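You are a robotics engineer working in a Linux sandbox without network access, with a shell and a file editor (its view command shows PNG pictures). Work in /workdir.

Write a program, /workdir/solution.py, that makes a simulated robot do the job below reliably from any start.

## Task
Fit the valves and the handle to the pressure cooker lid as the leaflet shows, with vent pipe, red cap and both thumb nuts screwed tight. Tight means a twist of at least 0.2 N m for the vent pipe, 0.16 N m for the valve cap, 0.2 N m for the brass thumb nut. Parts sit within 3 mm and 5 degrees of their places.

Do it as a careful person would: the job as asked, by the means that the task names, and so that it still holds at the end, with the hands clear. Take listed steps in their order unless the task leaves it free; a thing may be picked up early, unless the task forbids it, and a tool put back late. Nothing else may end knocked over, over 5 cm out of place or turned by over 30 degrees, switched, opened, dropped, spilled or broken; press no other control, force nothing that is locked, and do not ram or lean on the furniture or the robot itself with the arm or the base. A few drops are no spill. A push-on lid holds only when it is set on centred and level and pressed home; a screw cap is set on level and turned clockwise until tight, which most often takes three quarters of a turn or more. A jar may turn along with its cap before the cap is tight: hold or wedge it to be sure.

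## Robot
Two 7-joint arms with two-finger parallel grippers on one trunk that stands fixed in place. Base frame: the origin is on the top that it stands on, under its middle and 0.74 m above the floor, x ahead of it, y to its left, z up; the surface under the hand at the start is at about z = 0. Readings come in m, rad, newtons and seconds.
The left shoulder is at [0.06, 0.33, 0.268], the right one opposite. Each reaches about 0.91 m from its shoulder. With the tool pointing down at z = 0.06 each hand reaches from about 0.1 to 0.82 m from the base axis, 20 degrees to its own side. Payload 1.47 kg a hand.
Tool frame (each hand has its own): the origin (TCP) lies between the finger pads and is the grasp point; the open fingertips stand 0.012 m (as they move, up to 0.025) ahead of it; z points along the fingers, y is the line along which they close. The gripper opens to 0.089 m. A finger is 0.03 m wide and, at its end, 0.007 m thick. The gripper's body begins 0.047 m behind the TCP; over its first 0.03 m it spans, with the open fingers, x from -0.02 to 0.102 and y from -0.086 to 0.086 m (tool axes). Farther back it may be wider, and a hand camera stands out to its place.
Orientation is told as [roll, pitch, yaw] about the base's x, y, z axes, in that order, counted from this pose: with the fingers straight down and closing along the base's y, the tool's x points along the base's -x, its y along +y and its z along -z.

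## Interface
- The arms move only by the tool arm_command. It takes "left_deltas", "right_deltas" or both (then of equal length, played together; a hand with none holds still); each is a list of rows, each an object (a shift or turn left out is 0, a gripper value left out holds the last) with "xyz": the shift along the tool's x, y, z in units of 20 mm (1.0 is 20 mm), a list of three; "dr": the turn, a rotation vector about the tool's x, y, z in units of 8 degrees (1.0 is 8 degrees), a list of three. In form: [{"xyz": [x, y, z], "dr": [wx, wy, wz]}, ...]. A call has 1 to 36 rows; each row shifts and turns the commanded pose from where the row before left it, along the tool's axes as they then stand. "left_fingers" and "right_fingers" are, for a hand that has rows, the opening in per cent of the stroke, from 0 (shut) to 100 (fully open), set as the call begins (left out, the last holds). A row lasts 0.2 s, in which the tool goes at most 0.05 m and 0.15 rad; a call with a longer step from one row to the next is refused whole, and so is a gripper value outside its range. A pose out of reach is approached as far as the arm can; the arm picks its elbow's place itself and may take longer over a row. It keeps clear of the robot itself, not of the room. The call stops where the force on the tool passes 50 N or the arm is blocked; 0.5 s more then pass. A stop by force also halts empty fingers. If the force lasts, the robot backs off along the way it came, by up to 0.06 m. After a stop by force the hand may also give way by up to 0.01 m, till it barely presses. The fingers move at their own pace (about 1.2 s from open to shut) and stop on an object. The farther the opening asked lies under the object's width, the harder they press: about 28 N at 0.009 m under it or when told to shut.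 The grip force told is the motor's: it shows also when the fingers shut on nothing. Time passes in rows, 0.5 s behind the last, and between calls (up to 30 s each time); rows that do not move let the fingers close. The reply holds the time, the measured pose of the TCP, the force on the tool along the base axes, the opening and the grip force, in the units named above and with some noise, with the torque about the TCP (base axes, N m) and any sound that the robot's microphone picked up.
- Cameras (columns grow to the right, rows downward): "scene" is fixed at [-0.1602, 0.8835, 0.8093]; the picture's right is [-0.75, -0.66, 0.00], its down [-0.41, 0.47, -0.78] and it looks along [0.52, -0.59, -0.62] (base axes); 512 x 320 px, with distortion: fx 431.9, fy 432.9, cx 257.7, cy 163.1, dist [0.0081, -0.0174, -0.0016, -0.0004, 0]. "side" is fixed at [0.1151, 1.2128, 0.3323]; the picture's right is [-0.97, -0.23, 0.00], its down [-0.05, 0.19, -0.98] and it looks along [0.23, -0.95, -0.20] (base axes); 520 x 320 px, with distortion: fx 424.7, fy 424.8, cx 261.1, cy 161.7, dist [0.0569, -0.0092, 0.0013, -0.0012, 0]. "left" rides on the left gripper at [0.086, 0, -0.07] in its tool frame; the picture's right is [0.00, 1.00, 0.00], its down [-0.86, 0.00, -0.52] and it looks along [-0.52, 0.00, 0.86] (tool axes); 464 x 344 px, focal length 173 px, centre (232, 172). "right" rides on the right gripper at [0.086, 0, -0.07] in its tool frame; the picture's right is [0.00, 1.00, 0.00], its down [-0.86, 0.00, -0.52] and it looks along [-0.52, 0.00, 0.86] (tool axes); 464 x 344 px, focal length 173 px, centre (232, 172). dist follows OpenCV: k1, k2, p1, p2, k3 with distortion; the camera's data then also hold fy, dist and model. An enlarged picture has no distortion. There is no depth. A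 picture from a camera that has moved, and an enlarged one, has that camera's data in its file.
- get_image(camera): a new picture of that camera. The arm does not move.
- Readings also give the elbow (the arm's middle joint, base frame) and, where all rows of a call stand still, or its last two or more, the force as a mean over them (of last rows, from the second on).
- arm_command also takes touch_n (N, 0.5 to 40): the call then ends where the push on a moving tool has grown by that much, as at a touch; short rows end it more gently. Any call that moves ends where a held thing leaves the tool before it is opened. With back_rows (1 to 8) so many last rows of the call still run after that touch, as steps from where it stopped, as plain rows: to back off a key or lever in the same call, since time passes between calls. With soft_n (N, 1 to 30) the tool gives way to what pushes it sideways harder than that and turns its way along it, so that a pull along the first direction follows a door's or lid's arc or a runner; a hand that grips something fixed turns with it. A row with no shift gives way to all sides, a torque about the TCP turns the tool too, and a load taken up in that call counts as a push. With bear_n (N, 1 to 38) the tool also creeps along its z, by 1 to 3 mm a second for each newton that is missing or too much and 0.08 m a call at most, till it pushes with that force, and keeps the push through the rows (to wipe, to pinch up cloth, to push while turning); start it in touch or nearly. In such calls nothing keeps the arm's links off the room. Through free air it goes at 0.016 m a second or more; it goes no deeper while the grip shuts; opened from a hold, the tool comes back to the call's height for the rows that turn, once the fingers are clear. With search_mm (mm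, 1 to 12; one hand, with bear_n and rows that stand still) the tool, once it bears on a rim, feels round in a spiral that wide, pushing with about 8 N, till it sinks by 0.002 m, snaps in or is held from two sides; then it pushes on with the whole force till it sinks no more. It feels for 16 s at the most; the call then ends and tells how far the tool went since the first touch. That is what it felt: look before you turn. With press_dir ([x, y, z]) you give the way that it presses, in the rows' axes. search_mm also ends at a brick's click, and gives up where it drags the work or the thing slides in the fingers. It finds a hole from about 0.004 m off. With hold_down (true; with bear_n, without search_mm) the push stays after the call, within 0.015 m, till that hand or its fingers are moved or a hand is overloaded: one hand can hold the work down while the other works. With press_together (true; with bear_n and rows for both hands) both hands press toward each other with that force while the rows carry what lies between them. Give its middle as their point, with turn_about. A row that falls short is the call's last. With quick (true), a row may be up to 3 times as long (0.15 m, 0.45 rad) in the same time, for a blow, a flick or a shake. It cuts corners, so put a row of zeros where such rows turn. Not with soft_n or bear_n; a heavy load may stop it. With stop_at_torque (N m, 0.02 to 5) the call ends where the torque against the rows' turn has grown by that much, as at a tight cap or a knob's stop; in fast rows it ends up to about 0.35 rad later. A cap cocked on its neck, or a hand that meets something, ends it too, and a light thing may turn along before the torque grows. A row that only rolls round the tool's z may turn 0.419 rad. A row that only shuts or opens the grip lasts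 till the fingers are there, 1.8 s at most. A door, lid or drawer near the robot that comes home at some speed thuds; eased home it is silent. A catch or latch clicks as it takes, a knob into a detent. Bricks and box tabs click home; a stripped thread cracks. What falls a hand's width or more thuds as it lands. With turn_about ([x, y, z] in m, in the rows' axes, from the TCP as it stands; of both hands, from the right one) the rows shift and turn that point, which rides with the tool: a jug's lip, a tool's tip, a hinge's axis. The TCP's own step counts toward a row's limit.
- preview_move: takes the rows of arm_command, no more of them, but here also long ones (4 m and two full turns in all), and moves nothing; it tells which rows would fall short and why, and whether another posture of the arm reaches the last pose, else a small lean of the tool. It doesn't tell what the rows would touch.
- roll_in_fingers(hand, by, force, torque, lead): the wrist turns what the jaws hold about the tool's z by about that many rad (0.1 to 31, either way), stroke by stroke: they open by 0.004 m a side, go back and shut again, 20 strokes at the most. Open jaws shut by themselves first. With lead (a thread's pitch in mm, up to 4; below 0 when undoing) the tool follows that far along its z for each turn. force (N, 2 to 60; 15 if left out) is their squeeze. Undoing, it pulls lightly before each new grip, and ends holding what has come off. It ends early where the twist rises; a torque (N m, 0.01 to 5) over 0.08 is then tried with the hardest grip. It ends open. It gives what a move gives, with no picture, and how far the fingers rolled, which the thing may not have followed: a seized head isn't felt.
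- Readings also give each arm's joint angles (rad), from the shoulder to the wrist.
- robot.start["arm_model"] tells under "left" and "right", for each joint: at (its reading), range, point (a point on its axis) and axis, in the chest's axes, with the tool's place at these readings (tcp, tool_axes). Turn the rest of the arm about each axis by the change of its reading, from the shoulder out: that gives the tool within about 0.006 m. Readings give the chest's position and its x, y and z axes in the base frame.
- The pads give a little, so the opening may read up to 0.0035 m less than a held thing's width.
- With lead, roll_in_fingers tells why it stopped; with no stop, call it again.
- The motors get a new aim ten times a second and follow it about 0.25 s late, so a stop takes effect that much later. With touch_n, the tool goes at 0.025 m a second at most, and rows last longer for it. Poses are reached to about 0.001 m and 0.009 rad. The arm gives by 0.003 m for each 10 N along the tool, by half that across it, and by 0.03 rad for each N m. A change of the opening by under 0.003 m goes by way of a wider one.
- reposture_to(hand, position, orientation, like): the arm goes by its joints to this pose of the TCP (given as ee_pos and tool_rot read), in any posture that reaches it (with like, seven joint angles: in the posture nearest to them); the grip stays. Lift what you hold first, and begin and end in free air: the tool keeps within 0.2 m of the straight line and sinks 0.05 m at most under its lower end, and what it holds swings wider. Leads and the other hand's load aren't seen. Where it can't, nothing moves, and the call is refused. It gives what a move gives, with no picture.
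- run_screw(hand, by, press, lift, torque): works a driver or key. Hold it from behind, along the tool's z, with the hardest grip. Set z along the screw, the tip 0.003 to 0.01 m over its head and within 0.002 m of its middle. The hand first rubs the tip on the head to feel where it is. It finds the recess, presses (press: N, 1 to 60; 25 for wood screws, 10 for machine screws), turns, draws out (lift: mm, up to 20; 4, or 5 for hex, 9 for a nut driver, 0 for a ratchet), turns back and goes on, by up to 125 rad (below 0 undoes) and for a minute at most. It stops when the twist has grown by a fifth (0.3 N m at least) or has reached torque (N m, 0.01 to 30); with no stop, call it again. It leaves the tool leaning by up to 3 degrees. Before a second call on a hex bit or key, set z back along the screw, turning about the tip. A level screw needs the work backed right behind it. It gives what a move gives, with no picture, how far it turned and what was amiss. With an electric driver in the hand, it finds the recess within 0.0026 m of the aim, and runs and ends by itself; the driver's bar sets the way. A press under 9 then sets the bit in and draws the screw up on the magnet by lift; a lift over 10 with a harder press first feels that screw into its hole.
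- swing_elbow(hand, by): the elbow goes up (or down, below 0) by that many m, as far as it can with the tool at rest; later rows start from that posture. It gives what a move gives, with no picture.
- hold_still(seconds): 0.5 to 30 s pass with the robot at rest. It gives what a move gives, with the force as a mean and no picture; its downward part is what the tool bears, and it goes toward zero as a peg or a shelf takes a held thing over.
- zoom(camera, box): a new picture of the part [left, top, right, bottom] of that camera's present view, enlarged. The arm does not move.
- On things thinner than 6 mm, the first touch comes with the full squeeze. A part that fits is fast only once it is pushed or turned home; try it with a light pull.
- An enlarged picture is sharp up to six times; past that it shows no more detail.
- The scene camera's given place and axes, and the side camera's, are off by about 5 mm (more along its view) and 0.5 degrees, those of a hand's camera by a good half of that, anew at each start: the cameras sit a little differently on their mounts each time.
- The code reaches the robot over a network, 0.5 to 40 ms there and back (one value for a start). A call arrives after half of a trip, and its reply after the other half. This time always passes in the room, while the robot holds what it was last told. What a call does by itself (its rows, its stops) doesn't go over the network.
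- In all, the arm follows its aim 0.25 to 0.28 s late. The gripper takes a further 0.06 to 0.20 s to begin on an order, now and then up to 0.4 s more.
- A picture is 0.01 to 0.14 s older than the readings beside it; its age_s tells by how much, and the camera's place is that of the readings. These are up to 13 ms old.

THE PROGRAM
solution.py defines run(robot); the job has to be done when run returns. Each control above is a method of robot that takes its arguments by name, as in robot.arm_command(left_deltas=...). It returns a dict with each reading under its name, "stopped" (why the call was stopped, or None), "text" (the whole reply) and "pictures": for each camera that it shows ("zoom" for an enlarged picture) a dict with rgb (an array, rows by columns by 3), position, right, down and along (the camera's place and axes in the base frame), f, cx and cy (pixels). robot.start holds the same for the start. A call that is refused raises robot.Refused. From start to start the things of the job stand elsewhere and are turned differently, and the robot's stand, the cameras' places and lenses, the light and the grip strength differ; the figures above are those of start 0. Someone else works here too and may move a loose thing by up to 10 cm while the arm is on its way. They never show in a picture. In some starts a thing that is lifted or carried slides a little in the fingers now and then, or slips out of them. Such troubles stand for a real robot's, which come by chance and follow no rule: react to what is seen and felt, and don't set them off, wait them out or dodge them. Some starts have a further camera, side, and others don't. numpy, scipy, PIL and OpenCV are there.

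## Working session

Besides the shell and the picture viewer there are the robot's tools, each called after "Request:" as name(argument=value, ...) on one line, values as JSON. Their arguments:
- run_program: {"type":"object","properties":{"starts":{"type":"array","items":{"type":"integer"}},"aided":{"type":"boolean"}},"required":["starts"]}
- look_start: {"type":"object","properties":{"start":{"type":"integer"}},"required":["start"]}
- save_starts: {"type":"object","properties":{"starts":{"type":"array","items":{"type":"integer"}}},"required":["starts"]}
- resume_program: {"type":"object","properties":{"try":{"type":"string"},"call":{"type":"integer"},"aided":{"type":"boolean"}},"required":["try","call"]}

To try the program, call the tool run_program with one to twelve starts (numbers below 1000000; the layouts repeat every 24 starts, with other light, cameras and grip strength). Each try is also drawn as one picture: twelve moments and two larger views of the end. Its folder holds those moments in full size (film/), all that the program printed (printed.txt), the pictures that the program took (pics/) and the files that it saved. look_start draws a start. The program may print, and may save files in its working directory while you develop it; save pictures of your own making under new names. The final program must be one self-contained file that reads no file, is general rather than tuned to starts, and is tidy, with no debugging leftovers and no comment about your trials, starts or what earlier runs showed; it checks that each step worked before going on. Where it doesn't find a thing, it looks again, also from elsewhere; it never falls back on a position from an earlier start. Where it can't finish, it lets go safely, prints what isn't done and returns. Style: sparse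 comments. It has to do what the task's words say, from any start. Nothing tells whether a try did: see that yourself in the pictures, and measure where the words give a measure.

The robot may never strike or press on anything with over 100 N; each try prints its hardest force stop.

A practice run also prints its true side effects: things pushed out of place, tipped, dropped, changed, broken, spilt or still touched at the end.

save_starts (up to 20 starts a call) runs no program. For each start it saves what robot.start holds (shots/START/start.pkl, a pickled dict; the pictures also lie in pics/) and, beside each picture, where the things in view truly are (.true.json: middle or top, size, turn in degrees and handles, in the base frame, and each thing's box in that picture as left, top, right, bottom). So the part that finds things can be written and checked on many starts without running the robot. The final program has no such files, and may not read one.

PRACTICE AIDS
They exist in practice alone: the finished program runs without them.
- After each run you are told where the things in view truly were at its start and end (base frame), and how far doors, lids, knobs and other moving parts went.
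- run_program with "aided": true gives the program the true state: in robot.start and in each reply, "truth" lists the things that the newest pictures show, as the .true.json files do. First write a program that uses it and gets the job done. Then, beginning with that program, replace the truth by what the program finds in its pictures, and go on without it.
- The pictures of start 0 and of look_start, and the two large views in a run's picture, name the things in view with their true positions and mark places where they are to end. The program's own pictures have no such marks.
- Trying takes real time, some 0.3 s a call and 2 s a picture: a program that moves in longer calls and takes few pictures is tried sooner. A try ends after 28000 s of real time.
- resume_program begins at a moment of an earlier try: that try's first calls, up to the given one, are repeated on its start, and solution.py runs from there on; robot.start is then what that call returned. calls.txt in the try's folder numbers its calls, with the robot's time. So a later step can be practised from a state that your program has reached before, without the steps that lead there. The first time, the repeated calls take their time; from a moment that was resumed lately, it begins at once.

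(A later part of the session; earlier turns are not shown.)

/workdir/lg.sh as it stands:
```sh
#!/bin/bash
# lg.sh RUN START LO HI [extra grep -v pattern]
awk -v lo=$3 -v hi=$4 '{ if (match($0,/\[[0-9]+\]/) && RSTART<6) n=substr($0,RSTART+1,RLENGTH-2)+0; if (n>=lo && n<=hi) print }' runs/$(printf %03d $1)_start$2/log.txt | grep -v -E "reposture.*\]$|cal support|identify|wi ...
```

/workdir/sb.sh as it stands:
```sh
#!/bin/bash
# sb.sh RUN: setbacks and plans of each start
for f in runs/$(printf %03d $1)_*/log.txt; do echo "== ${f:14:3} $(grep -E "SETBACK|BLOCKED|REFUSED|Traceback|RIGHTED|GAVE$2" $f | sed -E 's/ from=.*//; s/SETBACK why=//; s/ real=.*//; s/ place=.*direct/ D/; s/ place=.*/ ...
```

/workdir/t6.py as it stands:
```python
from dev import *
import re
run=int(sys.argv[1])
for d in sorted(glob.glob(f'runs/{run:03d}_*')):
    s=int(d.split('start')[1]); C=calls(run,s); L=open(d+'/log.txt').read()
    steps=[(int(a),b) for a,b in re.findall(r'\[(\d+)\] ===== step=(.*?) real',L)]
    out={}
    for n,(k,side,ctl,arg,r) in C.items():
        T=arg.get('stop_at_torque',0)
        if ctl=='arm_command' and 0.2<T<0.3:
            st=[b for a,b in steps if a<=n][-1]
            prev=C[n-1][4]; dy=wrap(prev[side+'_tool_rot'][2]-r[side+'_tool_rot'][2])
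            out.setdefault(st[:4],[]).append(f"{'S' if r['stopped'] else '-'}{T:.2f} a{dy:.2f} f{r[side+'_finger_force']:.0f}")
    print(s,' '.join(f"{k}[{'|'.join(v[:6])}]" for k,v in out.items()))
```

Request:
run_program(starts=[124,125,126,127,128,129,130,131,132,133,134,135])

```text
start 124: the program ran to its end; ended at 805 s after 467 calls; force stops 0; side effects: none; picture: runs/037_start124/film.png
truly, at the start (base frame, m): cooker lid middle [0.37, -0.241, 0.03], turned 136.0 degrees; fibre washer middle [0.458, -0.447, 0.018], turned -45.0 degrees; pressure weight middle [0.584, -0.392, 0.019], turned -82.0 degrees; valve plunger middle [0.603, -0.5, 0.011], turned -99.0 degrees; lid handle middle [0.152, 0.086, 0.025], turned -91.0 degrees; vent pipe middle [0.3, -0.542, 0.02], turned 105.0 degrees; valve cap middle [0.568, -0.314, 0.016], turned 129.0 degrees; brass thumb nut middle [0.314, -0.02, 0.008], turned 17.0 degrees; brass thumb nut middle [0.058, -0.118, 0.008], turned -160.0 degrees; leaflet middle [0.537, -0.008, 0.133], turned -46.0 degrees; valve parts board middle [0.47, -0.498, 0.01], turned -45.0 degrees
truly, at the end (base frame, m): cooker lid middle [0.369, -0.241, 0.03], turned 136.0 degrees; fibre washer middle [0.368, -0.316, 0.038], turned -91.0 degrees; pressure weight middle [0.368, -0.316, 0.08], turned -81.0 degrees; lid handle middle [0.394, -0.216, 0.061], turned 136.0 degrees; vent pipe middle [0.367, -0.315, 0.059], turned 145.0 degrees; valve cap middle [0.295, -0.246, 0.054], turned 152.0 degrees; brass thumb nut middle [0.455, -0.275, 0.051], turned -74.0 degrees; brass thumb nut middle [0.331, -0.156, 0.051], turned -148.0 degrees; leaflet middle [0.537, -0.008, 0.133], turned -46.0 degrees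; valve parts board middle [0.47, -0.498, 0.01], turned -45.0 degrees

start 125: the program ran to its end; ended at 1057 s after 625 calls; force stops 0; side effects: none; picture: runs/037_start125/film.png
truly, at the start (base frame, m): cooker lid middle [0.346, 0.112, 0.03], turned 37.0 degrees; fibre washer middle [0.143, -0.115, 0.018], turned -139.0 degrees; pressure weight middle [0.225, -0.092, 0.019], turned -167.0 degrees; valve plunger middle [0.262, -0.131, 0.011], turned 112.0 degrees; lid handle middle [0.591, 0.345, 0.025], turned -72.0 degrees; vent pipe middle [0.088, 0.048, 0.02], turned 153.0 degrees; valve cap middle [0.024, -0.212, 0.014], turned -49.0 degrees; brass thumb nut middle [0.556, 0.208, 0.008], turned -102.0 degrees; brass thumb nut middle [0.171, 0.325, 0.008], turned 125.0 degrees; leaflet middle [0.637, -0.031, 0.133], turned -135.0 degrees
truly, at the end (base frame, m): cooker lid middle [0.343, 0.112, 0.03], turned 37.0 degrees; fibre washer middle [0.27, 0.127, 0.038], turned -113.0 degrees; pressure weight middle [0.27, 0.126, 0.08], turned -130.0 degrees; valve plunger middle [0.35, 0.186, 0.05], turned 149.0 degrees; lid handle middle [0.365, 0.084, 0.061], turned 37.0 degrees; vent pipe middle [0.27, 0.126, 0.059], turned 97.0 degrees; valve cap middle [0.35, 0.186, 0.054], turned 57.0 degrees; brass thumb nut middle [0.296, 0.033, 0.051], turned -110.0 degrees; brass thumb nut middle [0.433, 0.136, 0.051], turned 47.0 degrees

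start 126: the program ran to its end; ended at 1039 s after 633 calls; force stops 0; side effects: none; picture: runs/037_start126/film.png
truly, at the start (base frame, m): cooker lid middle [0.327, -0.139, 0.03], turned 136.0 degrees; fibre washer middle [0.525, -0.38, 0.018], turned -26.0 degrees; pressure weight middle [0.569, -0.254, 0.019], turned -17.0 degrees; valve plunger middle [0.434, -0.314, 0.011], turned -171.0 degrees; lid handle middle [0.205, 0.056, 0.025], turned 53.0 degrees; vent pipe middle [0.348, -0.492, 0.02], turned 144.0 degrees; valve cap middle [0.464, -0.566, 0.016], turned 36.0 degrees; brass thumb nut middle [-0.006, -0.146, 0.008], turned 75.0 degrees; brass thumb nut middle [0.045, -0.127, 0.008], turned 124.0 degrees; leaflet middle [0.552, 0.032, 0.133], turned -43.0 degrees; valve parts board middle [0.553, -0.424, 0.01], turned -26.0 degrees
truly, at the end (base frame, m): cooker lid middle [0.325, -0.139, 0.03], turned 136.0 degrees; pressure weight middle [0.322, -0.214, 0.08], turned 58.0 degrees; lid handle middle [0.35, -0.113, 0.061], turned -44.0 degrees; vent pipe middle [0.323, -0.214, 0.059], turned -161.0 degrees; valve cap middle [0.251, -0.144, 0.054], turned 120.0 degrees; brass thumb nut middle [0.288, -0.054, 0.051], turned 104.0 degrees; brass thumb nut middle [0.411, -0.174, 0.051], turned 138.0 degrees; leaflet middle [0.552, 0.032, 0.133], turned -43.0 degrees; valve parts board middle [0.553, -0.424, 0.01], turned -26.0 degrees

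start 127: the program ran to its end; ended at 936 s after 562 calls; force stops 0; side effects: none; picture: runs/037_start127/film.png
truly, at the start (base frame, m): cooker lid middle [0.313, -0.151, 0.03], turned 129.0 degrees; fibre washer middle [0.44, -0.397, 0.018], turned -47.0 degrees; pressure weight middle [0.59, -0.303, 0.019], turned -85.0 degrees; valve plunger middle [0.543, -0.278, 0.011], turned 81.0 degrees; lid handle middle [0.132, 0.105, 0.025], turned -138.0 degrees; vent pipe middle [0.472, -0.487, 0.028], turned 3.0 degrees; valve cap middle [0.477, -0.281, 0.016], turned 13.0 degrees; brass thumb nut middle [-0.017, -0.246, 0.008], turned -140.0 degrees; brass thumb nut middle [0.122, -0.018, 0.008], turned -74.0 degrees; leaflet middle [0.544, 0.019, 0.133], turned -45.0 degrees; valve parts board middle [0.451, -0.449, 0.01], turned -47.0 degrees
truly, at the end (base frame, m): cooker lid middle [0.313, -0.153, 0.03], turned 130.0 degrees; fibre washer middle [0.303, -0.227, 0.038], turned -44.0 degrees; pressure weight middle [0.302, -0.227, 0.08], turned -60.0 degrees; valve plunger middle [0.238, -0.15, 0.05], turned 134.0 degrees; lid handle middle [0.339, -0.13, 0.061], turned 129.0 degrees; vent pipe middle [0.303, -0.227, 0.059], turned -38.0 degrees; valve cap middle [0.239, -0.15, 0.054], turned 58.0 degrees; brass thumb nut middle [0.285, -0.065, 0.051], turned -133.0 degrees; brass thumb nut middle [0.395, -0.197, 0.051], turned -52.0 degrees; leaflet middle [0.544, 0.019, 0.133], turned -45.0 degrees

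start 128: the program ran to its end; ended at 952 s after 585 calls; force stops 0; side effects: none; picture: runs/037_start128/film.png
truly, at the start (base frame, m): cooker lid middle [0.401, -0.125, 0.03], turned 137.0 degrees; fibre washer middle [0.536, -0.374, 0.018], turned -47.0 degrees; pressure weight middle [0.425, -0.454, 0.019], turned 166.0 degrees; valve plunger middle [0.592, -0.22, 0.011], turned 169.0 degrees; lid handle middle [0.171, 0.042, 0.025], turned 165.0 degrees; vent pipe middle [0.551, -0.243, 0.02], turned 151.0 degrees; valve cap middle [0.509, -0.448, 0.024], turned -94.0 degrees; brass thumb nut middle [0.161, -0.288, 0.008], turned 3.0 degrees; brass thumb nut middle [0.094, -0.191, 0.008], turned -56.0 degrees; leaflet middle [0.601, 0.067, 0.133], turned -44.0 degrees; valve parts board middle [0.546, -0.427, 0.01], turned -47.0 degrees
truly, at the end (base frame, m): cooker lid middle [0.399, -0.126, 0.03], turned 137.0 degrees; fibre washer middle [0.398, -0.2, 0.038], turned -58.0 degrees; pressure weight middle [0.398, -0.2, 0.08], turned 140.0 degrees; valve plunger middle [0.325, -0.132, 0.05], turned -172.0 degrees; lid handle middle [0.423, -0.1, 0.061], turned 137.0 degrees; vent pipe middle [0.398, -0.2, 0.059], turned 149.0 degrees; valve cap middle [0.325, -0.132, 0.054], turned -40.0 degrees; brass thumb nut middle [0.36, -0.042, 0.051], turned 115.0 degrees; brass thumb nut middle [0.486, -0.159, 0.051], turned -70.0 degrees; leaflet middle [0.601, 0.067, 0.133], turned -44.0 degrees

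start 129: the program ran to its end; ended at 797 s after 487 calls; force stops 0; side effects: none; picture: runs/037_start129/film.png
truly, at the start (base frame, m): cooker lid middle [0.416, -0.148, 0.03], turned 131.0 degrees; fibre washer middle [0.551, -0.418, 0.018], turned -73.0 degrees; pressure weight middle [0.633, -0.211, 0.019], turned 58.0 degrees; valve plunger middle [0.688, -0.288, 0.011], turned 75.0 degrees; lid handle middle [0.174, 0.03, 0.025], turned -49.0 degrees; vent pipe middle [0.617, -0.284, 0.02], turned -123.0 degrees; valve cap middle [0.26, -0.338, 0.016], turned -121.0 degrees; brass thumb nut middle [0.32, 0.109, 0.008], turned 58.0 degrees; brass thumb nut middle [0.15, -0.071, 0.008], turned 165.0 degrees; leaflet middle [0.632, 0.042, 0.133], turned -47.0 degrees; valve parts board middle [0.537, -0.47, 0.01], turned -73.0 degrees
truly, at the end (base frame, m): cooker lid middle [0.415, -0.148, 0.03], turned 132.0 degrees; fibre washer middle [0.407, -0.222, 0.038], turned -74.0 degrees; pressure weight middle [0.406, -0.222, 0.08], turned 56.0 degrees; valve plunger middle [0.34, -0.148, 0.05], turned 103.0 degrees; lid handle middle [0.442, -0.125, 0.061], turned 131.0 degrees; vent pipe middle [0.407, -0.222, 0.059], turned -115.0 degrees; valve cap middle [0.341, -0.147, 0.054], turned 4.0 degrees; brass thumb nut middle [0.384, -0.061, 0.051], turned -19.0 degrees; brass thumb nut middle [0.498, -0.189, 0.051], turned 177.0 degrees; valve parts board middle [0.537, -0.47, 0.01], turned -73.0 degrees

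start 130: the program ran to its end; ended at 807 s after 497 calls; force stops 0; side effects: none; picture: runs/037_start130/film.png
truly, at the start (base frame, m): cooker lid middle [0.379, -0.161, 0.03], turned 132.0 degrees; fibre washer middle [0.538, -0.392, 0.018], turned -50.0 degrees; pressure weight middle [0.692, -0.365, 0.019], turned 161.0 degrees; valve plunger middle [0.372, -0.441, 0.011], turned 147.0 degrees; lid handle middle [0.117, 0.154, 0.025], turned 112.0 degrees; vent pipe middle [0.63, -0.241, 0.02], turned -143.0 degrees; valve cap middle [0.587, -0.329, 0.016], turned 15.0 degrees; brass thumb nut middle [0.17, -0.254, 0.008], turned -55.0 degrees; brass thumb nut middle [0.21, -0.056, 0.008], turned 63.0 degrees; leaflet middle [0.682, -0.033, 0.133], turned -38.0 degrees; valve parts board middle [0.546, -0.444, 0.01], turned -50.0 degrees
truly, at the end (base frame, m): cooker lid middle [0.378, -0.161, 0.03], turned 133.0 degrees; fibre washer middle [0.372, -0.234, 0.038], turned -69.0 degrees; pressure weight middle [0.371, -0.235, 0.08], turned 173.0 degrees; valve plunger middle [0.304, -0.161, 0.05], turned -156.0 degrees; lid handle middle [0.403, -0.136, 0.061], turned 132.0 degrees; vent pipe middle [0.372, -0.235, 0.059], turned -153.0 degrees; valve cap middle [0.304, -0.161, 0.054], turned 64.0 degrees; brass thumb nut middle [0.462, -0.2, 0.051], turned -121.0 degrees; brass thumb nut middle [0.346, -0.074, 0.051], turned 78.0 degrees; leaflet middle [0.682, -0.033, 0.133], turned -38.0 degrees

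start 131: the program ran to its end; ended at 1350 s after 784 calls; force stops 0; side effects: none; picture: runs/037_start131/film.png
truly, at the start (base frame, m): cooker lid middle [0.383, -0.163, 0.03], turned 132.0 degrees; fibre washer middle [0.529, -0.395, 0.018], turned -50.0 degrees; pressure weight middle [0.741, -0.384, 0.019], turned -103.0 degrees; valve plunger middle [0.523, -0.309, 0.011], turned -115.0 degrees; lid handle middle [0.137, 0.029, 0.025], turned -46.0 degrees; vent pipe middle [0.604, -0.264, 0.02], turned -164.0 degrees; valve cap middle [0.638, -0.389, 0.016], turned 22.0 degrees; brass thumb nut middle [0.157, -0.234, 0.008], turned -2.0 degrees; brass thumb nut middle [0.298, 0.056, 0.008], turned -39.0 degrees; leaflet middle [0.607, 0.06, 0.133], turned -42.0 degrees; valve parts board middle [0.536, -0.448, 0.01], turned -50.0 degrees
truly, at the end (base frame, m): cooker lid middle [0.381, -0.163, 0.03], turned 132.0 degrees; fibre washer middle [0.374, -0.237, 0.038], turned -57.0 degrees; pressure weight middle [0.373, -0.237, 0.08], turned 36.0 degrees; valve plunger middle [0.306, -0.163, 0.05], turned -88.0 degrees; lid handle middle [0.407, -0.14, 0.061], turned 132.0 degrees; vent pipe middle [0.374, -0.237, 0.059], turned -161.0 degrees; valve cap middle [0.307, -0.163, 0.054], turned 24.0 degrees; brass thumb nut middle [0.465, -0.204, 0.051], turned -66.0 degrees; brass thumb nut middle [0.35, -0.076, 0.051], turned -119.0 degrees; leaflet middle [0.607, 0.06, 0.133], turned -42.0 degrees

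start 132: the program ran to its end; ended at 881 s after 530 calls; force stops 0; side effects: none; picture: runs/037_start132/film.png
truly, at the start (base frame, m): cooker lid middle [0.394, -0.17, 0.03], turned 133.0 degrees; fibre washer middle [0.626, -0.348, 0.018], turned -51.0 degrees; pressure weight middle [0.662, -0.218, 0.019], turned -95.0 degrees; valve plunger middle [0.399, -0.455, 0.011], turned -80.0 degrees; lid handle middle [0.092, 0.151, 0.025], turned 99.0 degrees; vent pipe middle [0.597, -0.253, 0.02], turned -177.0 degrees; valve cap middle [0.262, -0.307, 0.016], turned 67.0 degrees; brass thumb nut middle [0.294, 0.083, 0.008], turned -86.0 degrees; brass thumb nut middle [0.096, -0.139, 0.008], turned -166.0 degrees; leaflet middle [0.664, 0.003, 0.133], turned -49.0 degrees; valve parts board middle [0.633, -0.401, 0.01], turned -51.0 degrees
truly, at the end (base frame, m): cooker lid middle [0.393, -0.169, 0.03], turned 134.0 degrees; fibre washer middle [0.388, -0.242, 0.038], turned -67.0 degrees; pressure weight middle [0.387, -0.243, 0.08], turned -64.0 degrees; valve plunger middle [0.319, -0.171, 0.05], turned -38.0 degrees; lid handle middle [0.418, -0.144, 0.061], turned -47.0 degrees; vent pipe middle [0.388, -0.243, 0.059], turned 165.0 degrees; valve cap middle [0.319, -0.17, 0.054], turned 102.0 degrees; brass thumb nut middle [0.36, -0.082, 0.051], turned -164.0 degrees; brass thumb nut middle [0.478, -0.207, 0.051], turned -139.0 degrees

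start 133: the program ran to its end; ended at 798 s after 485 calls; force stops 0; side effects: none; picture: runs/037_start133/film.png
truly, at the start (base frame, m): cooker lid middle [0.347, -0.129, 0.03], turned 136.0 degrees; fibre washer middle [0.449, -0.371, 0.018], turned -79.0 degrees; pressure weight middle [0.63, -0.275, 0.019], turned 20.0 degrees; valve plunger middle [0.542, -0.212, 0.011], turned 110.0 degrees; lid handle middle [0.1, 0.128, 0.025], turned 124.0 degrees; vent pipe middle [0.695, -0.345, 0.02], turned 52.0 degrees; valve cap middle [0.566, -0.305, 0.016], turned -97.0 degrees; brass thumb nut middle [0.247, 0.09, 0.008], turned -107.0 degrees; brass thumb nut middle [0.073, -0.201, 0.008], turned 159.0 degrees; leaflet middle [0.571, 0.067, 0.133], turned -45.0 degrees; valve parts board middle [0.431, -0.421, 0.01], turned -79.0 degrees
truly, at the end (base frame, m): cooker lid middle [0.346, -0.131, 0.03], turned 136.0 degrees; fibre washer middle [0.343, -0.205, 0.038], turned -46.0 degrees; pressure weight middle [0.344, -0.204, 0.08], turned 36.0 degrees; valve plunger middle [0.271, -0.136, 0.05], turned 141.0 degrees; lid handle middle [0.371, -0.105, 0.061], turned -44.0 degrees; vent pipe middle [0.343, -0.205, 0.059], turned 62.0 degrees; valve cap middle [0.271, -0.136, 0.054], turned -44.0 degrees; brass thumb nut middle [0.308, -0.046, 0.051], turned -140.0 degrees; brass thumb nut middle [0.432, -0.165, 0.051], turned -145.0 degrees; valve parts board middle [0.431, -0.421, 0.01], turned -79.0 degrees

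start 134: the program ran to its end; ended at 763 s after 482 calls; force stops 0; side effects: none; picture: runs/037_start134/film.png
truly, at the start (base frame, m): cooker lid middle [0.405, -0.138, 0.03], turned 137.0 degrees; fibre washer middle [0.501, -0.409, 0.018], turned -78.0 degrees; pressure weight middle [0.605, -0.214, 0.019], turned 55.0 degrees; valve plunger middle [0.653, -0.467, 0.011], turned -150.0 degrees; lid handle middle [0.131, 0.097, 0.025], turned 120.0 degrees; vent pipe middle [0.713, -0.448, 0.02], turned 43.0 degrees; valve cap middle [0.544, -0.349, 0.016], turned -125.0 degrees; brass thumb nut middle [0.229, -0.327, 0.008], turned 95.0 degrees; brass thumb nut middle [0.186, -0.066, 0.008], turned -17.0 degrees; leaflet middle [0.627, 0.051, 0.133], turned -46.0 degrees; valve parts board middle [0.483, -0.459, 0.01], turned -78.0 degrees
truly, at the end (base frame, m): cooker lid middle [0.405, -0.137, 0.03], turned 137.0 degrees; fibre washer middle [0.404, -0.211, 0.038], turned -58.0 degrees; pressure weight middle [0.404, -0.212, 0.08], turned 57.0 degrees; lid handle middle [0.429, -0.111, 0.061], turned -43.0 degrees; vent pipe middle [0.404, -0.212, 0.059], turned 54.0 degrees; valve cap middle [0.331, -0.143, 0.054], turned -86.0 degrees; brass thumb nut middle [0.366, -0.053, 0.051], turned 95.0 degrees; brass thumb nut middle [0.492, -0.17, 0.051], turned -2.0 degrees; leaflet middle [0.627, 0.051, 0.133], turned -46.0 degrees; valve parts board middle [0.483, -0.459, 0.01], turned -78.0 degrees

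start 135: the program ran to its end; ended at 895 s after 558 calls; force stops 0; side effects: none; picture: runs/037_start135/film.png
truly, at the start (base frame, m): cooker lid middle [0.408, -0.182, 0.03], turned 139.0 degrees; fibre washer middle [0.546, -0.381, 0.018], turned -52.0 degrees; pressure weight middle [0.445, -0.544, 0.019], turned 72.0 degrees; valve plunger middle [0.635, -0.225, 0.011], turned 91.0 degrees; lid handle middle [0.313, 0.033, 0.025], turned 44.0 degrees; vent pipe middle [0.481, -0.457, 0.023], turned -108.0 degrees; valve cap middle [0.627, -0.52, 0.016], turned -50.0 degrees; brass thumb nut middle [0.133, 0.042, 0.008], turned -140.0 degrees; brass thumb nut middle [0.184, -0.31, 0.008], turned -118.0 degrees; valve parts board middle [0.552, -0.433, 0.01], turned -52.0 degrees; leaflet middle [0.67, -0.001, 0.133], turned -49.0 degrees
truly, at the end (base frame, m): cooker lid middle [0.406, -0.182, 0.03], turned 139.0 degrees; fibre washer middle [0.408, -0.257, 0.038], turned -64.0 degrees; pressure weight middle [0.408, -0.257, 0.08], turned 126.0 degrees; valve plunger middle [0.333, -0.191, 0.05], turned 109.0 degrees; lid handle middle [0.428, -0.156, 0.061], turned -41.0 degrees; vent pipe middle [0.408, -0.257, 0.059], turned -103.0 degrees; valve cap middle [0.332, -0.191, 0.054], turned 81.0 degrees; brass thumb nut middle [0.494, -0.212, 0.051], turned 131.0 degrees; brass thumb nut middle [0.364, -0.1, 0.051], turned -156.0 degrees; valve parts board middle [0.552, -0.433, 0.01], turned -52.0 degrees; leaflet middle [0.67, -0.001, 0.133], turned -49.0 degrees
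```

```bash
cd /workdir; ./sb.sh 37; cat runs/037_*/printed.txt | head; python3 t6.py 37 | cut -c1-200
```

```text
== 124 
== 125 
== 126  [482] the weight has slipped [521] the weight has slipped [579] REFUSED left it found no way there; nothing moved
== 127  [328] REFUSED right it found no way there; nothing moved [329] REFUSED right it found no way there; nothing moved [330] REFUSED right it found no way there; nothing moved [330] BLOCKED  [330] REFUSED right it found no way there; nothing moved [331] REFUSED right it found no way there; nothing moved [332] REFUSED right it found no way there; nothing moved [332] refused: it found no way there; nothing moved [364] REFUSED left it found no way there; nothing moved
== 128  [428] REFUSED left it found no way there; nothing moved [530] the weight has slid in the fingers
== 129  [193] the cap is not where it was
== 130 
== 131  [253] the handle is not where it was [294] the handle has slipped [330] the handle has slipped [597] the weight has slipped [633] the weight has slipped [677] the weight has slipped [730] the weight has slipped
== 132  [366] BLOCKED 
== 133  [334] REFUSED left it found no way there; nothing moved [334] REFUSED left it found no way there; nothing moved [335] REFUSED left it found no way there; nothing moved [335] BLOCKED 
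== 134 
== 135  [209] the cap is not where it was [235] the cap has slipped [264] REFUSED right it found no way there; nothing moved
124 vent[S0.28 a0.08 f26] cap[S0.28 a0.29 f26] firs[S0.28 a0.16 f26] seco[S0.28 a0.21 f26]
125 vent[S0.28 a0.10 f28] cap[S0.28 a0.39 f28] firs[S0.28 a0.42 f28] seco[S0.28 a0.53 f27]
126 vent[S0.28 a0.10 f28] cap[S0.28 a0.31 f28] firs[S0.28 a0.29 f28] seco[S0.28 a0.29 f28]
127 vent[S0.28 a0.45 f28] cap[S0.28 a0.07 f28] firs[S0.28 a0.62 f28] seco[S0.28 a0.60 f28]
128 vent[S0.28 a0.25 f28] cap[S0.28 a0.05 f28] firs[S0.28 a0.27 f28] seco[S0.28 a0.09 f28]
129 vent[S0.28 a0.39 f28] cap[S0.28 a0.08 f28] firs[S0.28 a0.39 f27] seco[S0.28 a0.44 f28]
130 vent[S0.28 a0.33 f23] cap[S0.28 a0.14 f23] firs[S0.28 a0.50 f23] seco[S0.28 a0.13 f22]
131 vent[S0.28 a0.48 f28] cap[S0.28 a0.23 f27] firs[S0.28 a0.22 f28] seco[S0.28 a0.25 f28]
132 vent[S0.28 a0.41 f21] cap[S0.28 a0.06 f22] firs[S0.28 a0.14 f22] seco[S0.28 a0.44 f22]
133 vent[S0.28 a0.07 f28] cap[S0.28 a0.21 f28] firs[S0.28 a0.38 f28] seco[S0.28 a0.73 f28]
134 vent[S0.28 a0.04 f29] cap[S0.28 a0.13 f28] firs[S0.28 a0.27 f28] seco[S0.28 a0.14 f28]
135 vent[-0.28 a1.00 f28|S0.22 a0.05 f28] cap[S0.28 a0.21 f27] firs[S0.28 a0.48 f28] seco[S0.28 a0.46 f27]
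```

```bash
cd /workdir; diff -rq src src_037; grep -h "REFUSED" runs/037_start127/log.txt runs/037_start133/log.txt | cut -c1-330; W=170 ./lg.sh 37 127 322 334 | grep -v REFUSED
```

```text
 [328] REFUSED right it found no way there; nothing moved from=[ 144.94 -118.68  152.33] q=[ 1.02 -0.35  0.02  2.6   0.16  1.35  0.55] to=[ -16.84 -243.28  100.39] q=[ 1.91 -0.53  0.    2.95  0.2   1.34  0.23] w=33 other=[ 0.55 -0.19 -0.02  1.87 -0.    1.47  0.93] gaps=[354. 415. 156.  27. 326.  83.  60. 880.  57.  86. 346.  19.
 [329] REFUSED right it found no way there; nothing moved from=[  37.64 -159.28  126.33] q=[ 1.42 -0.43  0.05  2.77  0.19  1.35  0.38] to=[ -16.84 -243.28  100.39] q=[ 1.91 -0.53  0.    2.95  0.2   1.34  0.23] w=33 other=[ 0.55 -0.19 -0.02  1.87 -0.    1.47  0.93] gaps=[354. 415. 156.  27. 326.  83.  60. 880.  57.  86. 346.  19.
 [330] REFUSED right it found no way there; nothing moved from=[   3.14 -197.88  113.63] q=[ 1.66 -0.48  0.02  2.85  0.2   1.34  0.3 ] to=[ -16.84 -243.28  100.39] q=[ 1.91 -0.53  0.    2.95  0.2   1.34  0.23] w=33 other=[ 0.55 -0.19 -0.02  1.87 -0.    1.47  0.93] gaps=[354. 415. 156.  27. 326.  83.  60. 880.  57.  86. 346.  19.
 [330] REFUSED right it found no way there; nothing moved from=[   3.14 -197.88  113.63] q=[ 1.66 -0.48  0.02  2.85  0.2   1.34  0.3 ] to=[ -16.84 -243.28  100.39] q=[ 1.91 -0.53  0.    2.95  0.2   1.34  0.23] w=33 other=[ 0.55 -0.19 -0.02  1.87 -0.    1.47  0.93] gaps=[ 354.  415.  156.   27.  326.   83.   60. -120.   57.   86.
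 [331] REFUSED right it found no way there; nothing moved from=[  -8.36 -219.58  107.13] q=[ 1.73 -0.51  0.07  2.9   0.22  1.35  0.24] to=[ -16.84 -243.28  100.39] q=[ 1.91 -0.53  0.    2.95  0.2   1.34  0.23] w=33 other=[ 0.55 -0.19 -0.02  1.87 -0.    1.47  0.93] gaps=[ 354.  415.  156.   27.  326.   83.   60. -120.   57.   86.
 [332] REFUSED right it found no way there; nothing moved from=[ -12.56 -230.98  104.03] q=[ 1.76 -0.52  0.09  2.92  0.23  1.35  0.21] to=[ -16.84 -243.28  100.39] q=[ 1.91 -0.53  0.    2.95  0.2   1.34  0.23] w=33 other=[ 0.55 -0.19 -0.02  1.87 -0.    1.47  0.93] gaps=[ 354.  415.  156.   27.  326.   83.   60. -120.   57.   86.
 [364] REFUSED left it found no way there; nothing moved from=[ -17.35 -243.85   97.57] q=[ 1.8   0.35 -0.15  2.15 -1.28  0.16 -1.55] to=[ -18.02 -243.46  250.  ] q=[ 1.89  0.04 -0.15  2.16 -0.6   0.43 -2.24] w=25 other=[-1.52  0.21 -0.05  1.57  0.01  1.36 -0.64] gaps=[101. 234. 276.  14. 197. 299.  65. 880. 221. 235. 322.  24. 
 [334] REFUSED left it found no way there; nothing moved from=[  72.15 -200.69  100.64] q=[ 1.48  0.36  0.07  1.96 -0.03  0.83 -2.36] to=[  73.02 -200.86  250.  ] q=[ 1.49  0.19  0.07  1.74 -0.01  1.21 -2.37] w=26 other=[-2.03  0.21 -0.07  1.57  0.02  1.36  1.51] gaps=[143. 238. 273. 100. 143. 357.  98. 880. 225. 258. 445. 100. 
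 [334] REFUSED left it found no way there; nothing moved from=[  72.15 -200.69  100.64] q=[ 1.48  0.36  0.07  1.96 -0.03  0.83 -2.36] to=[  73.81 -207.51  174.  ] q=[ 1.48  0.28  0.07  1.85 -0.02  1.02 -2.37] w=26 other=[-2.03  0.21 -0.07  1.57  0.02  1.36  1.51] gaps=[153. 228. 270.  90.  78. 340.  92. 880. 149. 182. 450.  99. 
 [335] REFUSED left it found no way there; nothing moved from=[  73.25 -206.09  136.74] q=[ 1.47  0.32  0.08  1.9  -0.03  0.92 -2.36] to=[  73.81 -207.51  174.  ] q=[ 1.48  0.28  0.07  1.85 -0.02  1.02 -2.37] w=26 other=[-2.03  0.21 -0.07  1.57  0.02  1.36  1.51] gaps=[153. 228. 270.  90.  78. 340.  92. 880. 149. 182. 450.  99. 
 [323] examine nut merit=1.24 d=[0.49 0.78 0. ] axis=[ 0. -0. 1.] views=2
 [323] examine 
 [323] plan side=right cost=4.14 place=[ 0.3 -0.52 0. ]
 [330] BLOCKED 
 [332] SETBACK why=refused: it found no way there; nothing moved
```

```bash
cd /workdir; cat t6.py; grep -n "step=vent pipe\|step=plunger" runs/037_start135/log.txt; awk '/step=vent pipe/,/step=plunger/' runs/037_start135/log.txt | grep -E "stop_at_torque|screwed|inspect " | cut -c1-260; grep -E "inspect merit" runs/037_start126/log.txt | cut -c1-120
```

```text
from dev import *
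import re
run=int(sys.argv[1])
for d in sorted(glob.glob(f'runs/{run:03d}_*')):
    s=int(d.split('start')[1]); C=calls(run,s); L=open(d+'/log.txt').read()
    steps=[(int(a),b) for a,b in re.findall(r'\[(\d+)\] ===== step=(.*?) real',L)]
    out={}
    for n,(k,side,ctl,arg,r) in C.items():
        T=arg.get('stop_at_torque',0)
        if ctl=='arm_command' and 0.2<T<0.3:
            st=[b for a,b in steps if a<=n][-1]
            prev=C[n-1][4]; dy=wrap(prev[side+'_tool_rot'][2]-r[side+'_tool_rot'][2])
            out.setdefault(st[:4],[]).append(f"{'S' if r['stopped'] else '-'}{T:.2f} a{dy:.2f} f{r[side+'_finger_force']:.0f}")
    print(s,' '.join(f"{k}[{'|'.join(v[:6])}]" for k,v in out.items()))
98: [98] ===== step=vent pipe real=238
165: [153] ===== step=plunger real=371
   [129] t=160 r arm_comma {'stop_at_torque': 0.12, 'right_fingers': 25.393258426966295} p=[ 409.46 -257.04   71.57] w=27.0 F=[0.0, 0.4, 0.1] M=[0.03, 0.03, 0.01]
   [130] t=162 r arm_comma {'stop_at_torque': 0.12, 'right_fingers': 35.5056179775281} p=[ 409.66 -257.74   71.37] w=31.7 F=[-0.4, -0.1, -0.2] M=[0.04, -0.03, 0.0]
   [131] t=165 r arm_comma {'stop_at_torque': 0.12, 'right_fingers': 25.393258426966295} p=[ 408.66 -256.24   69.67] w=26.5 F=[-3.3, 2.5, 0.1] M=[-0.01, 0.07, 0.06]
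   [132] t=168 r arm_comma {'stop_at_torque': 0.12, 'right_fingers': 35.5056179775281} p=[ 409.96 -257.84   70.17] w=31.4 F=[0.4, 0.2, 0.3] M=[0.0, -0.02, -0.02]
   [133] t=171 r arm_comma {'stop_at_torque': 0.12, 'right_fingers': 25.393258426966295} p=[ 408.76 -256.64   68.77] w=26.7 F=[-1.9, 2.9, 0.0] M=[0.02, 0.08, 0.03]
   [134] t=173 r arm_comma {'stop_at_torque': 0.12, 'right_fingers': 35.5056179775281} p=[ 409.56 -257.74   69.17] w=31.4 F=[-0.1, -0.2, -0.7] M=[-0.01, 0.01, -0.04]
   [135] t=176 r arm_comma {'stop_at_torque': 0.12, 'right_fingers': 25.393258426966295} p=[ 408.66 -256.54   67.57] w=26.0 F=[-0.7, 4.2, -0.7] M=[0.06, 0.01, 0.01]
   [136] t=179 r arm_comma {'stop_at_torque': 0.12, 'right_fingers': 35.5056179775281} p=[ 408.86 -257.44   68.97] w=31.9 F=[-0.1, -0.7, 0.0] M=[0.03, -0.02, -0.01]
   [137] t=182 r arm_comma {'stop_at_torque': 0.12, 'right_fingers': 25.393258426966295} p=[ 408.86 -256.24   67.57] w=26.5 F=[-2.6, 3.5, 1.0] M=[0.05, 0.02, 0.03]
   [138] t=185 r arm_comma {'stop_at_torque': 0.12, 'right_fingers': 35.5056179775281} p=[ 408.86 -257.74   67.47] w=32.1 F=[0.5, -0.2, 0.6] M=[-0.01, -0.01, 0.01]
   [139] t=188 r arm_comma {'stop_at_torque': 0.12, 'right_fingers': 25.393258426966295} p=[ 408.66 -256.04   66.07] w=26.9 F=[0.5, 2.9, 0.1] M=[0.07, -0.01, 0.08]
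   [140] t=190 r arm_comma {'stop_at_torque': 0.12, 'right_fingers': 35.5056179775281} p=[ 408.96 -257.54   66.47] w=31.3 F=[1.2, -0.8, 0.4] M=[0.04, 0.01, -0.01]
   [141] t=192 r arm_comma {'stop_at_torque': 0.12, 'right_fingers': 25.393258426966295} p=[ 408.76 -257.54   66.27] w=27.1 F=[0.0, -3.4, 0.4] M=[-0.05, 0.01, 0.06] stopped in row 4 (right hand): the torque grew by the amount asked; the commanded pose is now t
   [142] t=194 r arm_comma {'stop_at_torque': 0.12, 'right_fingers': 35.5056179775281} p=[ 408.66 -257.04   66.97] w=31.7 F=[-0.5, 0.6, 0.4] M=[-0.01, -0.02, 0.02]
   [143] t=204 r arm_comma {'stop_at_torque': 0.27999999999999997, 'right_fingers': 0.0} p=[ 408.96 -256.44   66.37] w=26.5 F=[0.1, 2.8, -0.3] M=[0.12, 0.14, 0.12]
   [144] t=206 r arm_comma {'stop_at_torque': 0.12, 'right_fingers': 35.5056179775281} p=[ 408.46 -256.94   66.37] w=31.2 F=[0.2, -0.2, -0.2] M=[0.01, -0.03, 0.0]
   [145] t=208 r arm_comma {'stop_at_torque': 0.22000000000000003, 'right_fingers': 0.0} p=[ 408.86 -257.04   66.67] w=26.4 F=[1.3, 0.1, 0.8] M=[0.02, 0.05, -0.06] stopped in row 4 (right hand): the torque grew by the amount asked; the commanded pose is now th
 [145] screwed tight=True start=7.5 end=2.27
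 [153] inspect merit=0.9 p=[ 0.31 -0.31  3.59] tilt=0.66
 [153] inspect 
 [125] inspect merit=0.97 p=[ 0.98  0.97 -1.14] tilt=1.69
 [175] inspect merit=0.8 p=[0.08 0.92 3.46] tilt=0.66
 [217] inspect merit=0.85 p=[-1.07  1.08  1.56] tilt=2.35
 [275] inspect merit=0.93 p=[0.67 0.32 1.65] tilt=0.34
 [324] inspect merit=0.96 p=[ 0.65 -0.24 -1.2 ] tilt=0.98
 [392] inspect merit=0.96 p=[ 0.51 -0.5   7.52] tilt=1.8
 [455] inspect merit=0.96 p=[-0.14 -0.57  7.21] tilt=1.42
 [494] inspect merit=0.27 p=[-5.44  0.82 24.14] tilt=1.66
 [631] inspect merit=0.93 p=[-0.1   0.45 24.57] tilt=0.27
```

```bash
cd /workdir; sed -n 45,95p src/a_geom.py; sed -n 1,75p src/c_view.py; cat src/d_table.py
```

```text
def about_z(angle):
    return turn([0, 0, angle])


def about_y(angle):
    return turn([0, angle, 0])


def heading(v):
    return np.arctan2(v[1], v[0])


def angle_between(a, b):
    return np.arccos(np.clip(unit(a) @ unit(b), -1, 1))


class Pose:
    def __init__(self, p=(0, 0, 0), R=np.eye(3)):
        self.p, self.R = np.array(p, float), np.array(R, float)

    def __matmul__(self, other):
        return Pose(self(other.p), self.R @ other.R)

    def __call__(self, points):
        return np.asarray(points) @ self.R.T + self.p

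    def inverse(self):
        return Pose(-self.R.T @ self.p, self.R.T)

    def shifted(self, by):
        return Pose(self.p + by, self.R)

    @property
    def axis(self):
        return self.R[:, 2]


def aligning(a, b):
    """The shortest turn that takes direction a to direction b."""
    return turn(unit(np.cross(a, b)) * angle_between(a, b))


def tool_pose(p, yaw):
    return Pose(p, about_z(yaw) @ TOOL_DOWN)


def yaw_of(tool):
    return heading(tool.R[:, 1]) - np.pi / 2


# ---------------------------------------------------------------- pictures

RESTING = np.array([5 * MM, 5 * MM, 0, 0, 0, 0.1])
LOOSE = np.array([5 * MM, 5 * MM, 4 * MM, 0.1, 0.1, 0.1])


class View:
    """A picture with its camera; mount is the camera's error in its own axes."""

    def __init__(self, picture, mount=Pose()):
        self.rgb = picture["rgb"]
        self.size = np.array(self.rgb.shape[1::-1])
        self.f = np.array([picture["f"], picture.get("fy", picture["f"])])
        self.centre = np.array([picture["cx"], picture["cy"]]) - 0.5
        self.dist = np.array(picture.get("dist", np.zeros(5)))
        axes = np.c_[picture["right"], picture["down"], picture["along"]]
        self.told = Pose(picture["position"], Rotation.from_matrix(axes).as_matrix())
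        self.pose = self.told @ mount
        self.log = np.log(self.rgb.astype(np.float32) + 20)
        self.smooth = cv2.GaussianBlur(self.log, (0, 0), 1.0)
        self.blind = np.zeros(self.rgb.shape[:2], np.uint8)
        self.edge_maps = cache(self.edge_maps)

    def bend(self, xy):
        r2 = np.minimum((xy ** 2).sum(-1, keepdims=True), 1)
        return 1 + r2 * (self.dist[0] + r2 * self.dist[1])

    def depth(self, P):
        return (P - self.pose.p) @ self.pose.axis

    def pixel(self, P):
        d = (P - self.pose.p) @ self.pose.R
        xy = d[..., :2] / np.maximum(d[..., 2:], 1e-6)
        return self.centre + self.f * xy * self.bend(xy)

    def on_level(self, uv, z):
        xy = (np.asarray(uv) - self.centre) / self.f
        xy = xy / self.bend(xy)
        ray = np.concatenate([xy, np.ones_like(xy[..., :1])], -1) @ self.pose.R.T
        return self.pose.p + ray * (z - self.pose.p[2]) / np.minimum(ray[..., 2:], -1e-3)

    def shows(self, uv, border=0):
        i = np.clip(uv, 0, self.size - 1).round().astype(int)
        within = ((uv >= border) & (uv <= self.size - 1 - border)).all(-1)
        return within & (self.blind[i[..., 1], i[..., 0]] == 0)

    def cover(self, balls):
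        """A mask of the pixels that balls hide."""
        mask = np.zeros_like(self.blind)
        balls = balls[self.depth(balls[:, :3]) > 1.1 * balls[:, 3]]
        ray = balls[:, :3] - self.pose.p
        u = unit(np.cross(ray, self.pose.R[:, 0] + 0.01))
        v = unit(np.cross(ray, u))
        ring = circle(1.08, 0, count=10)[0]
        rims = balls[:, None, :3] + balls[:, None, 3:] * (ring[:, :1] * u[:, None] + ring[:, 1:2] * v[:, None])
        for rim in np.clip(self.pixel(rims), -1e4, 1e4):
            cv2.fillConvexPoly(mask, rim.round().astype(np.int32), 1)
        return mask

    def silhouette(self, pieces, pose):
        mask = np.zeros_like(self.blind)
        for piece in pieces:
            points = pose(piece)
            points = points[self.depth(points) > 0.01]
            if len(points) > 2:
                hull = cv2.convexHull(np.clip(self.pixel(points), -1e4, 1e4).round().astype(np.int32))
                cv2.fillConvexPoly(mask, hull, 1)
        return mask > 0

    def sample(self, image, uv):
        uv = np.clip(uv, -1e4, 1e4).astype(np.float32)
        grid = uv if uv.ndim == 3 else uv[None]
        values = cv2.remap(image, grid[..., 0], grid[..., 1], cv2.INTER_LINEAR, borderMode=cv2.BORDER_REPLICATE)
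        return values if uv.ndim == 3 else values[0]

# ---------------------------------------------------------------- the table from above

def chroma(rgb, blur=0.7):
    """Log ratios red/green and green/blue."""
    log = np.log(cv2.GaussianBlur(rgb.astype(np.float32), (0, 0), blur) + 4)
    return log[..., :2] - log[..., 1:]


def wood_and_grey(view):
    """The chroma of the table and of colourless things in a wide picture."""
    c = chroma(view.rgb).reshape(-1, 2)
    level = np.percentile(c[:, 0], 95) - 0.12
    for _ in range(5):
        wood, grey = np.median(c[c[:, 0] > level], axis=0), np.median(c[c[:, 0] <= level], axis=0)
        level = 0.55 * wood[0] + 0.45 * grey[0]
    return wood, grey


class TableMap:
    """Where pictures have shown bare wood."""
    CELL = 0.005
    LOW = np.array([-0.8, -1.3])
    COUNT = (420, 520)

    def __init__(self):
        cells = np.stack(np.meshgrid(*map(np.arange, self.COUNT), indexing="ij"), -1)
        self.points = np.dstack([self.LOW + cells * self.CELL, np.zeros(self.COUNT)])
        self.wood = np.zeros(self.COUNT, bool)
        self.other = np.zeros(self.COUNT, bool)
        self.sure = np.zeros(self.COUNT, bool)

    def add(self, view):
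        wood, grey = wood_and_grey(view)
        if wood[0] - grey[0] < 0.15:
            return
        uv = view.pixel(self.points)
        ray = unit(self.points - view.pose.p)
        shown = view.shows(uv, 1) & (ray[..., 2] < -0.3) & (ray @ view.pose.axis > 0.4)
        woody = view.sample(chroma(view.rgb)[..., 0], uv) > 0.55 * wood[0] + 0.45 * grey[0]
        self.other |= shown & ~woody
        found = cv2.morphologyEx((shown & woody).astype(np.uint8), cv2.MORPH_OPEN, np.ones((5, 5)))
        _, labels, stats, _ = cv2.connectedComponentsWithStats(found)
        found = (found > 0) & (stats[labels, cv2.CC_STAT_AREA] * self.CELL ** 2 > 0.02)
        self.wood |= found
        doubt = 0.007 * view.pose.p[2] / np.maximum(ray[..., 2] ** 2, 0.09)
        self.sure |= cv2.distanceTransform(found.astype(np.uint8), cv2.DIST_L2, 3) * self.CELL > doubt

    def outline(self):
        """The middle, axes and half sides of the rectangle round the wood."""
        middle, sides, angle = cv2.minAreaRect(self.points[self.sure][:, :2].astype(np.float32))
        return Pose([*middle, 0], about_z(np.radians(angle))), np.array(sides) / 2

    def match(self, wood, covered, bare, inset):
        """The place, at least inset within the table, that best suits a pattern of covered and bare cells."""
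        frame, half = self.outline()
        box = tuple(slice(i.min(), i.max() + 1) for i in np.nonzero(wood))
        wood, hidden = (cells[box].astype(np.float32) for cells in (wood, self.other & ~wood))
        points = self.points[box]
        covered, bare = covered / covered.sum(), bare / bare.sum()
        rating = (cv2.filter2D(wood, -1, bare - 2 * covered, borderType=cv2.BORDER_CONSTANT)
                  + cv2.filter2D(hidden, -1, covered, borderType=cv2.BORDER_CONSTANT))
        rating[(np.abs(frame.inverse()(points)[..., :2]) > half - inset).any(-1)] = -1
        best = np.unravel_index(rating.argmax(), rating.shape)
        return rating[best], points[best].copy()

    def offsets(self, half):
        steps = np.arange(-half, half + 1) * self.CELL
        return np.stack(np.meshgrid(steps, steps, indexing="ij"), -1)

    def lid(self):
        r = np.linalg.norm(self.offsets(40), axis=2)
        return self.match(self.wood, r < LID.radius, (r > LID.radius + 0.008) & (r < LID.radius + 0.04), 0.14)

    def leaflets(self, lid):
        """For each side of the table, the best place for a leaflet's stand that faces the lid; y points to its back."""
        wood = self.wood | (np.linalg.norm(self.points - lid, axis=2) < LID.radius + 0.01)
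        for square in heading(self.outline()[0].R[:, 0]) + np.arange(4) * np.pi / 2:
            rated = []
            for R in map(about_z, square + np.radians(np.arange(-15, 16, 3))):
                x, y = np.moveaxis(self.offsets(54) @ R[:2, :2], -1, 0)
                stand = (np.abs(x) < 0.21) & (np.abs(y) < 0.096)
                beside = (np.abs(x) < 0.24) & (y > -0.126) & (y < -0.06) & ~stand
                rating, place = self.match(wood, stand & (y < 0), beside, 0.08)
                rated.append((rating * ((place - lid) @ R[:, 1] > 0.2), Pose(place, R)))
            yield max(rated, key=lambda r: r[0])
```

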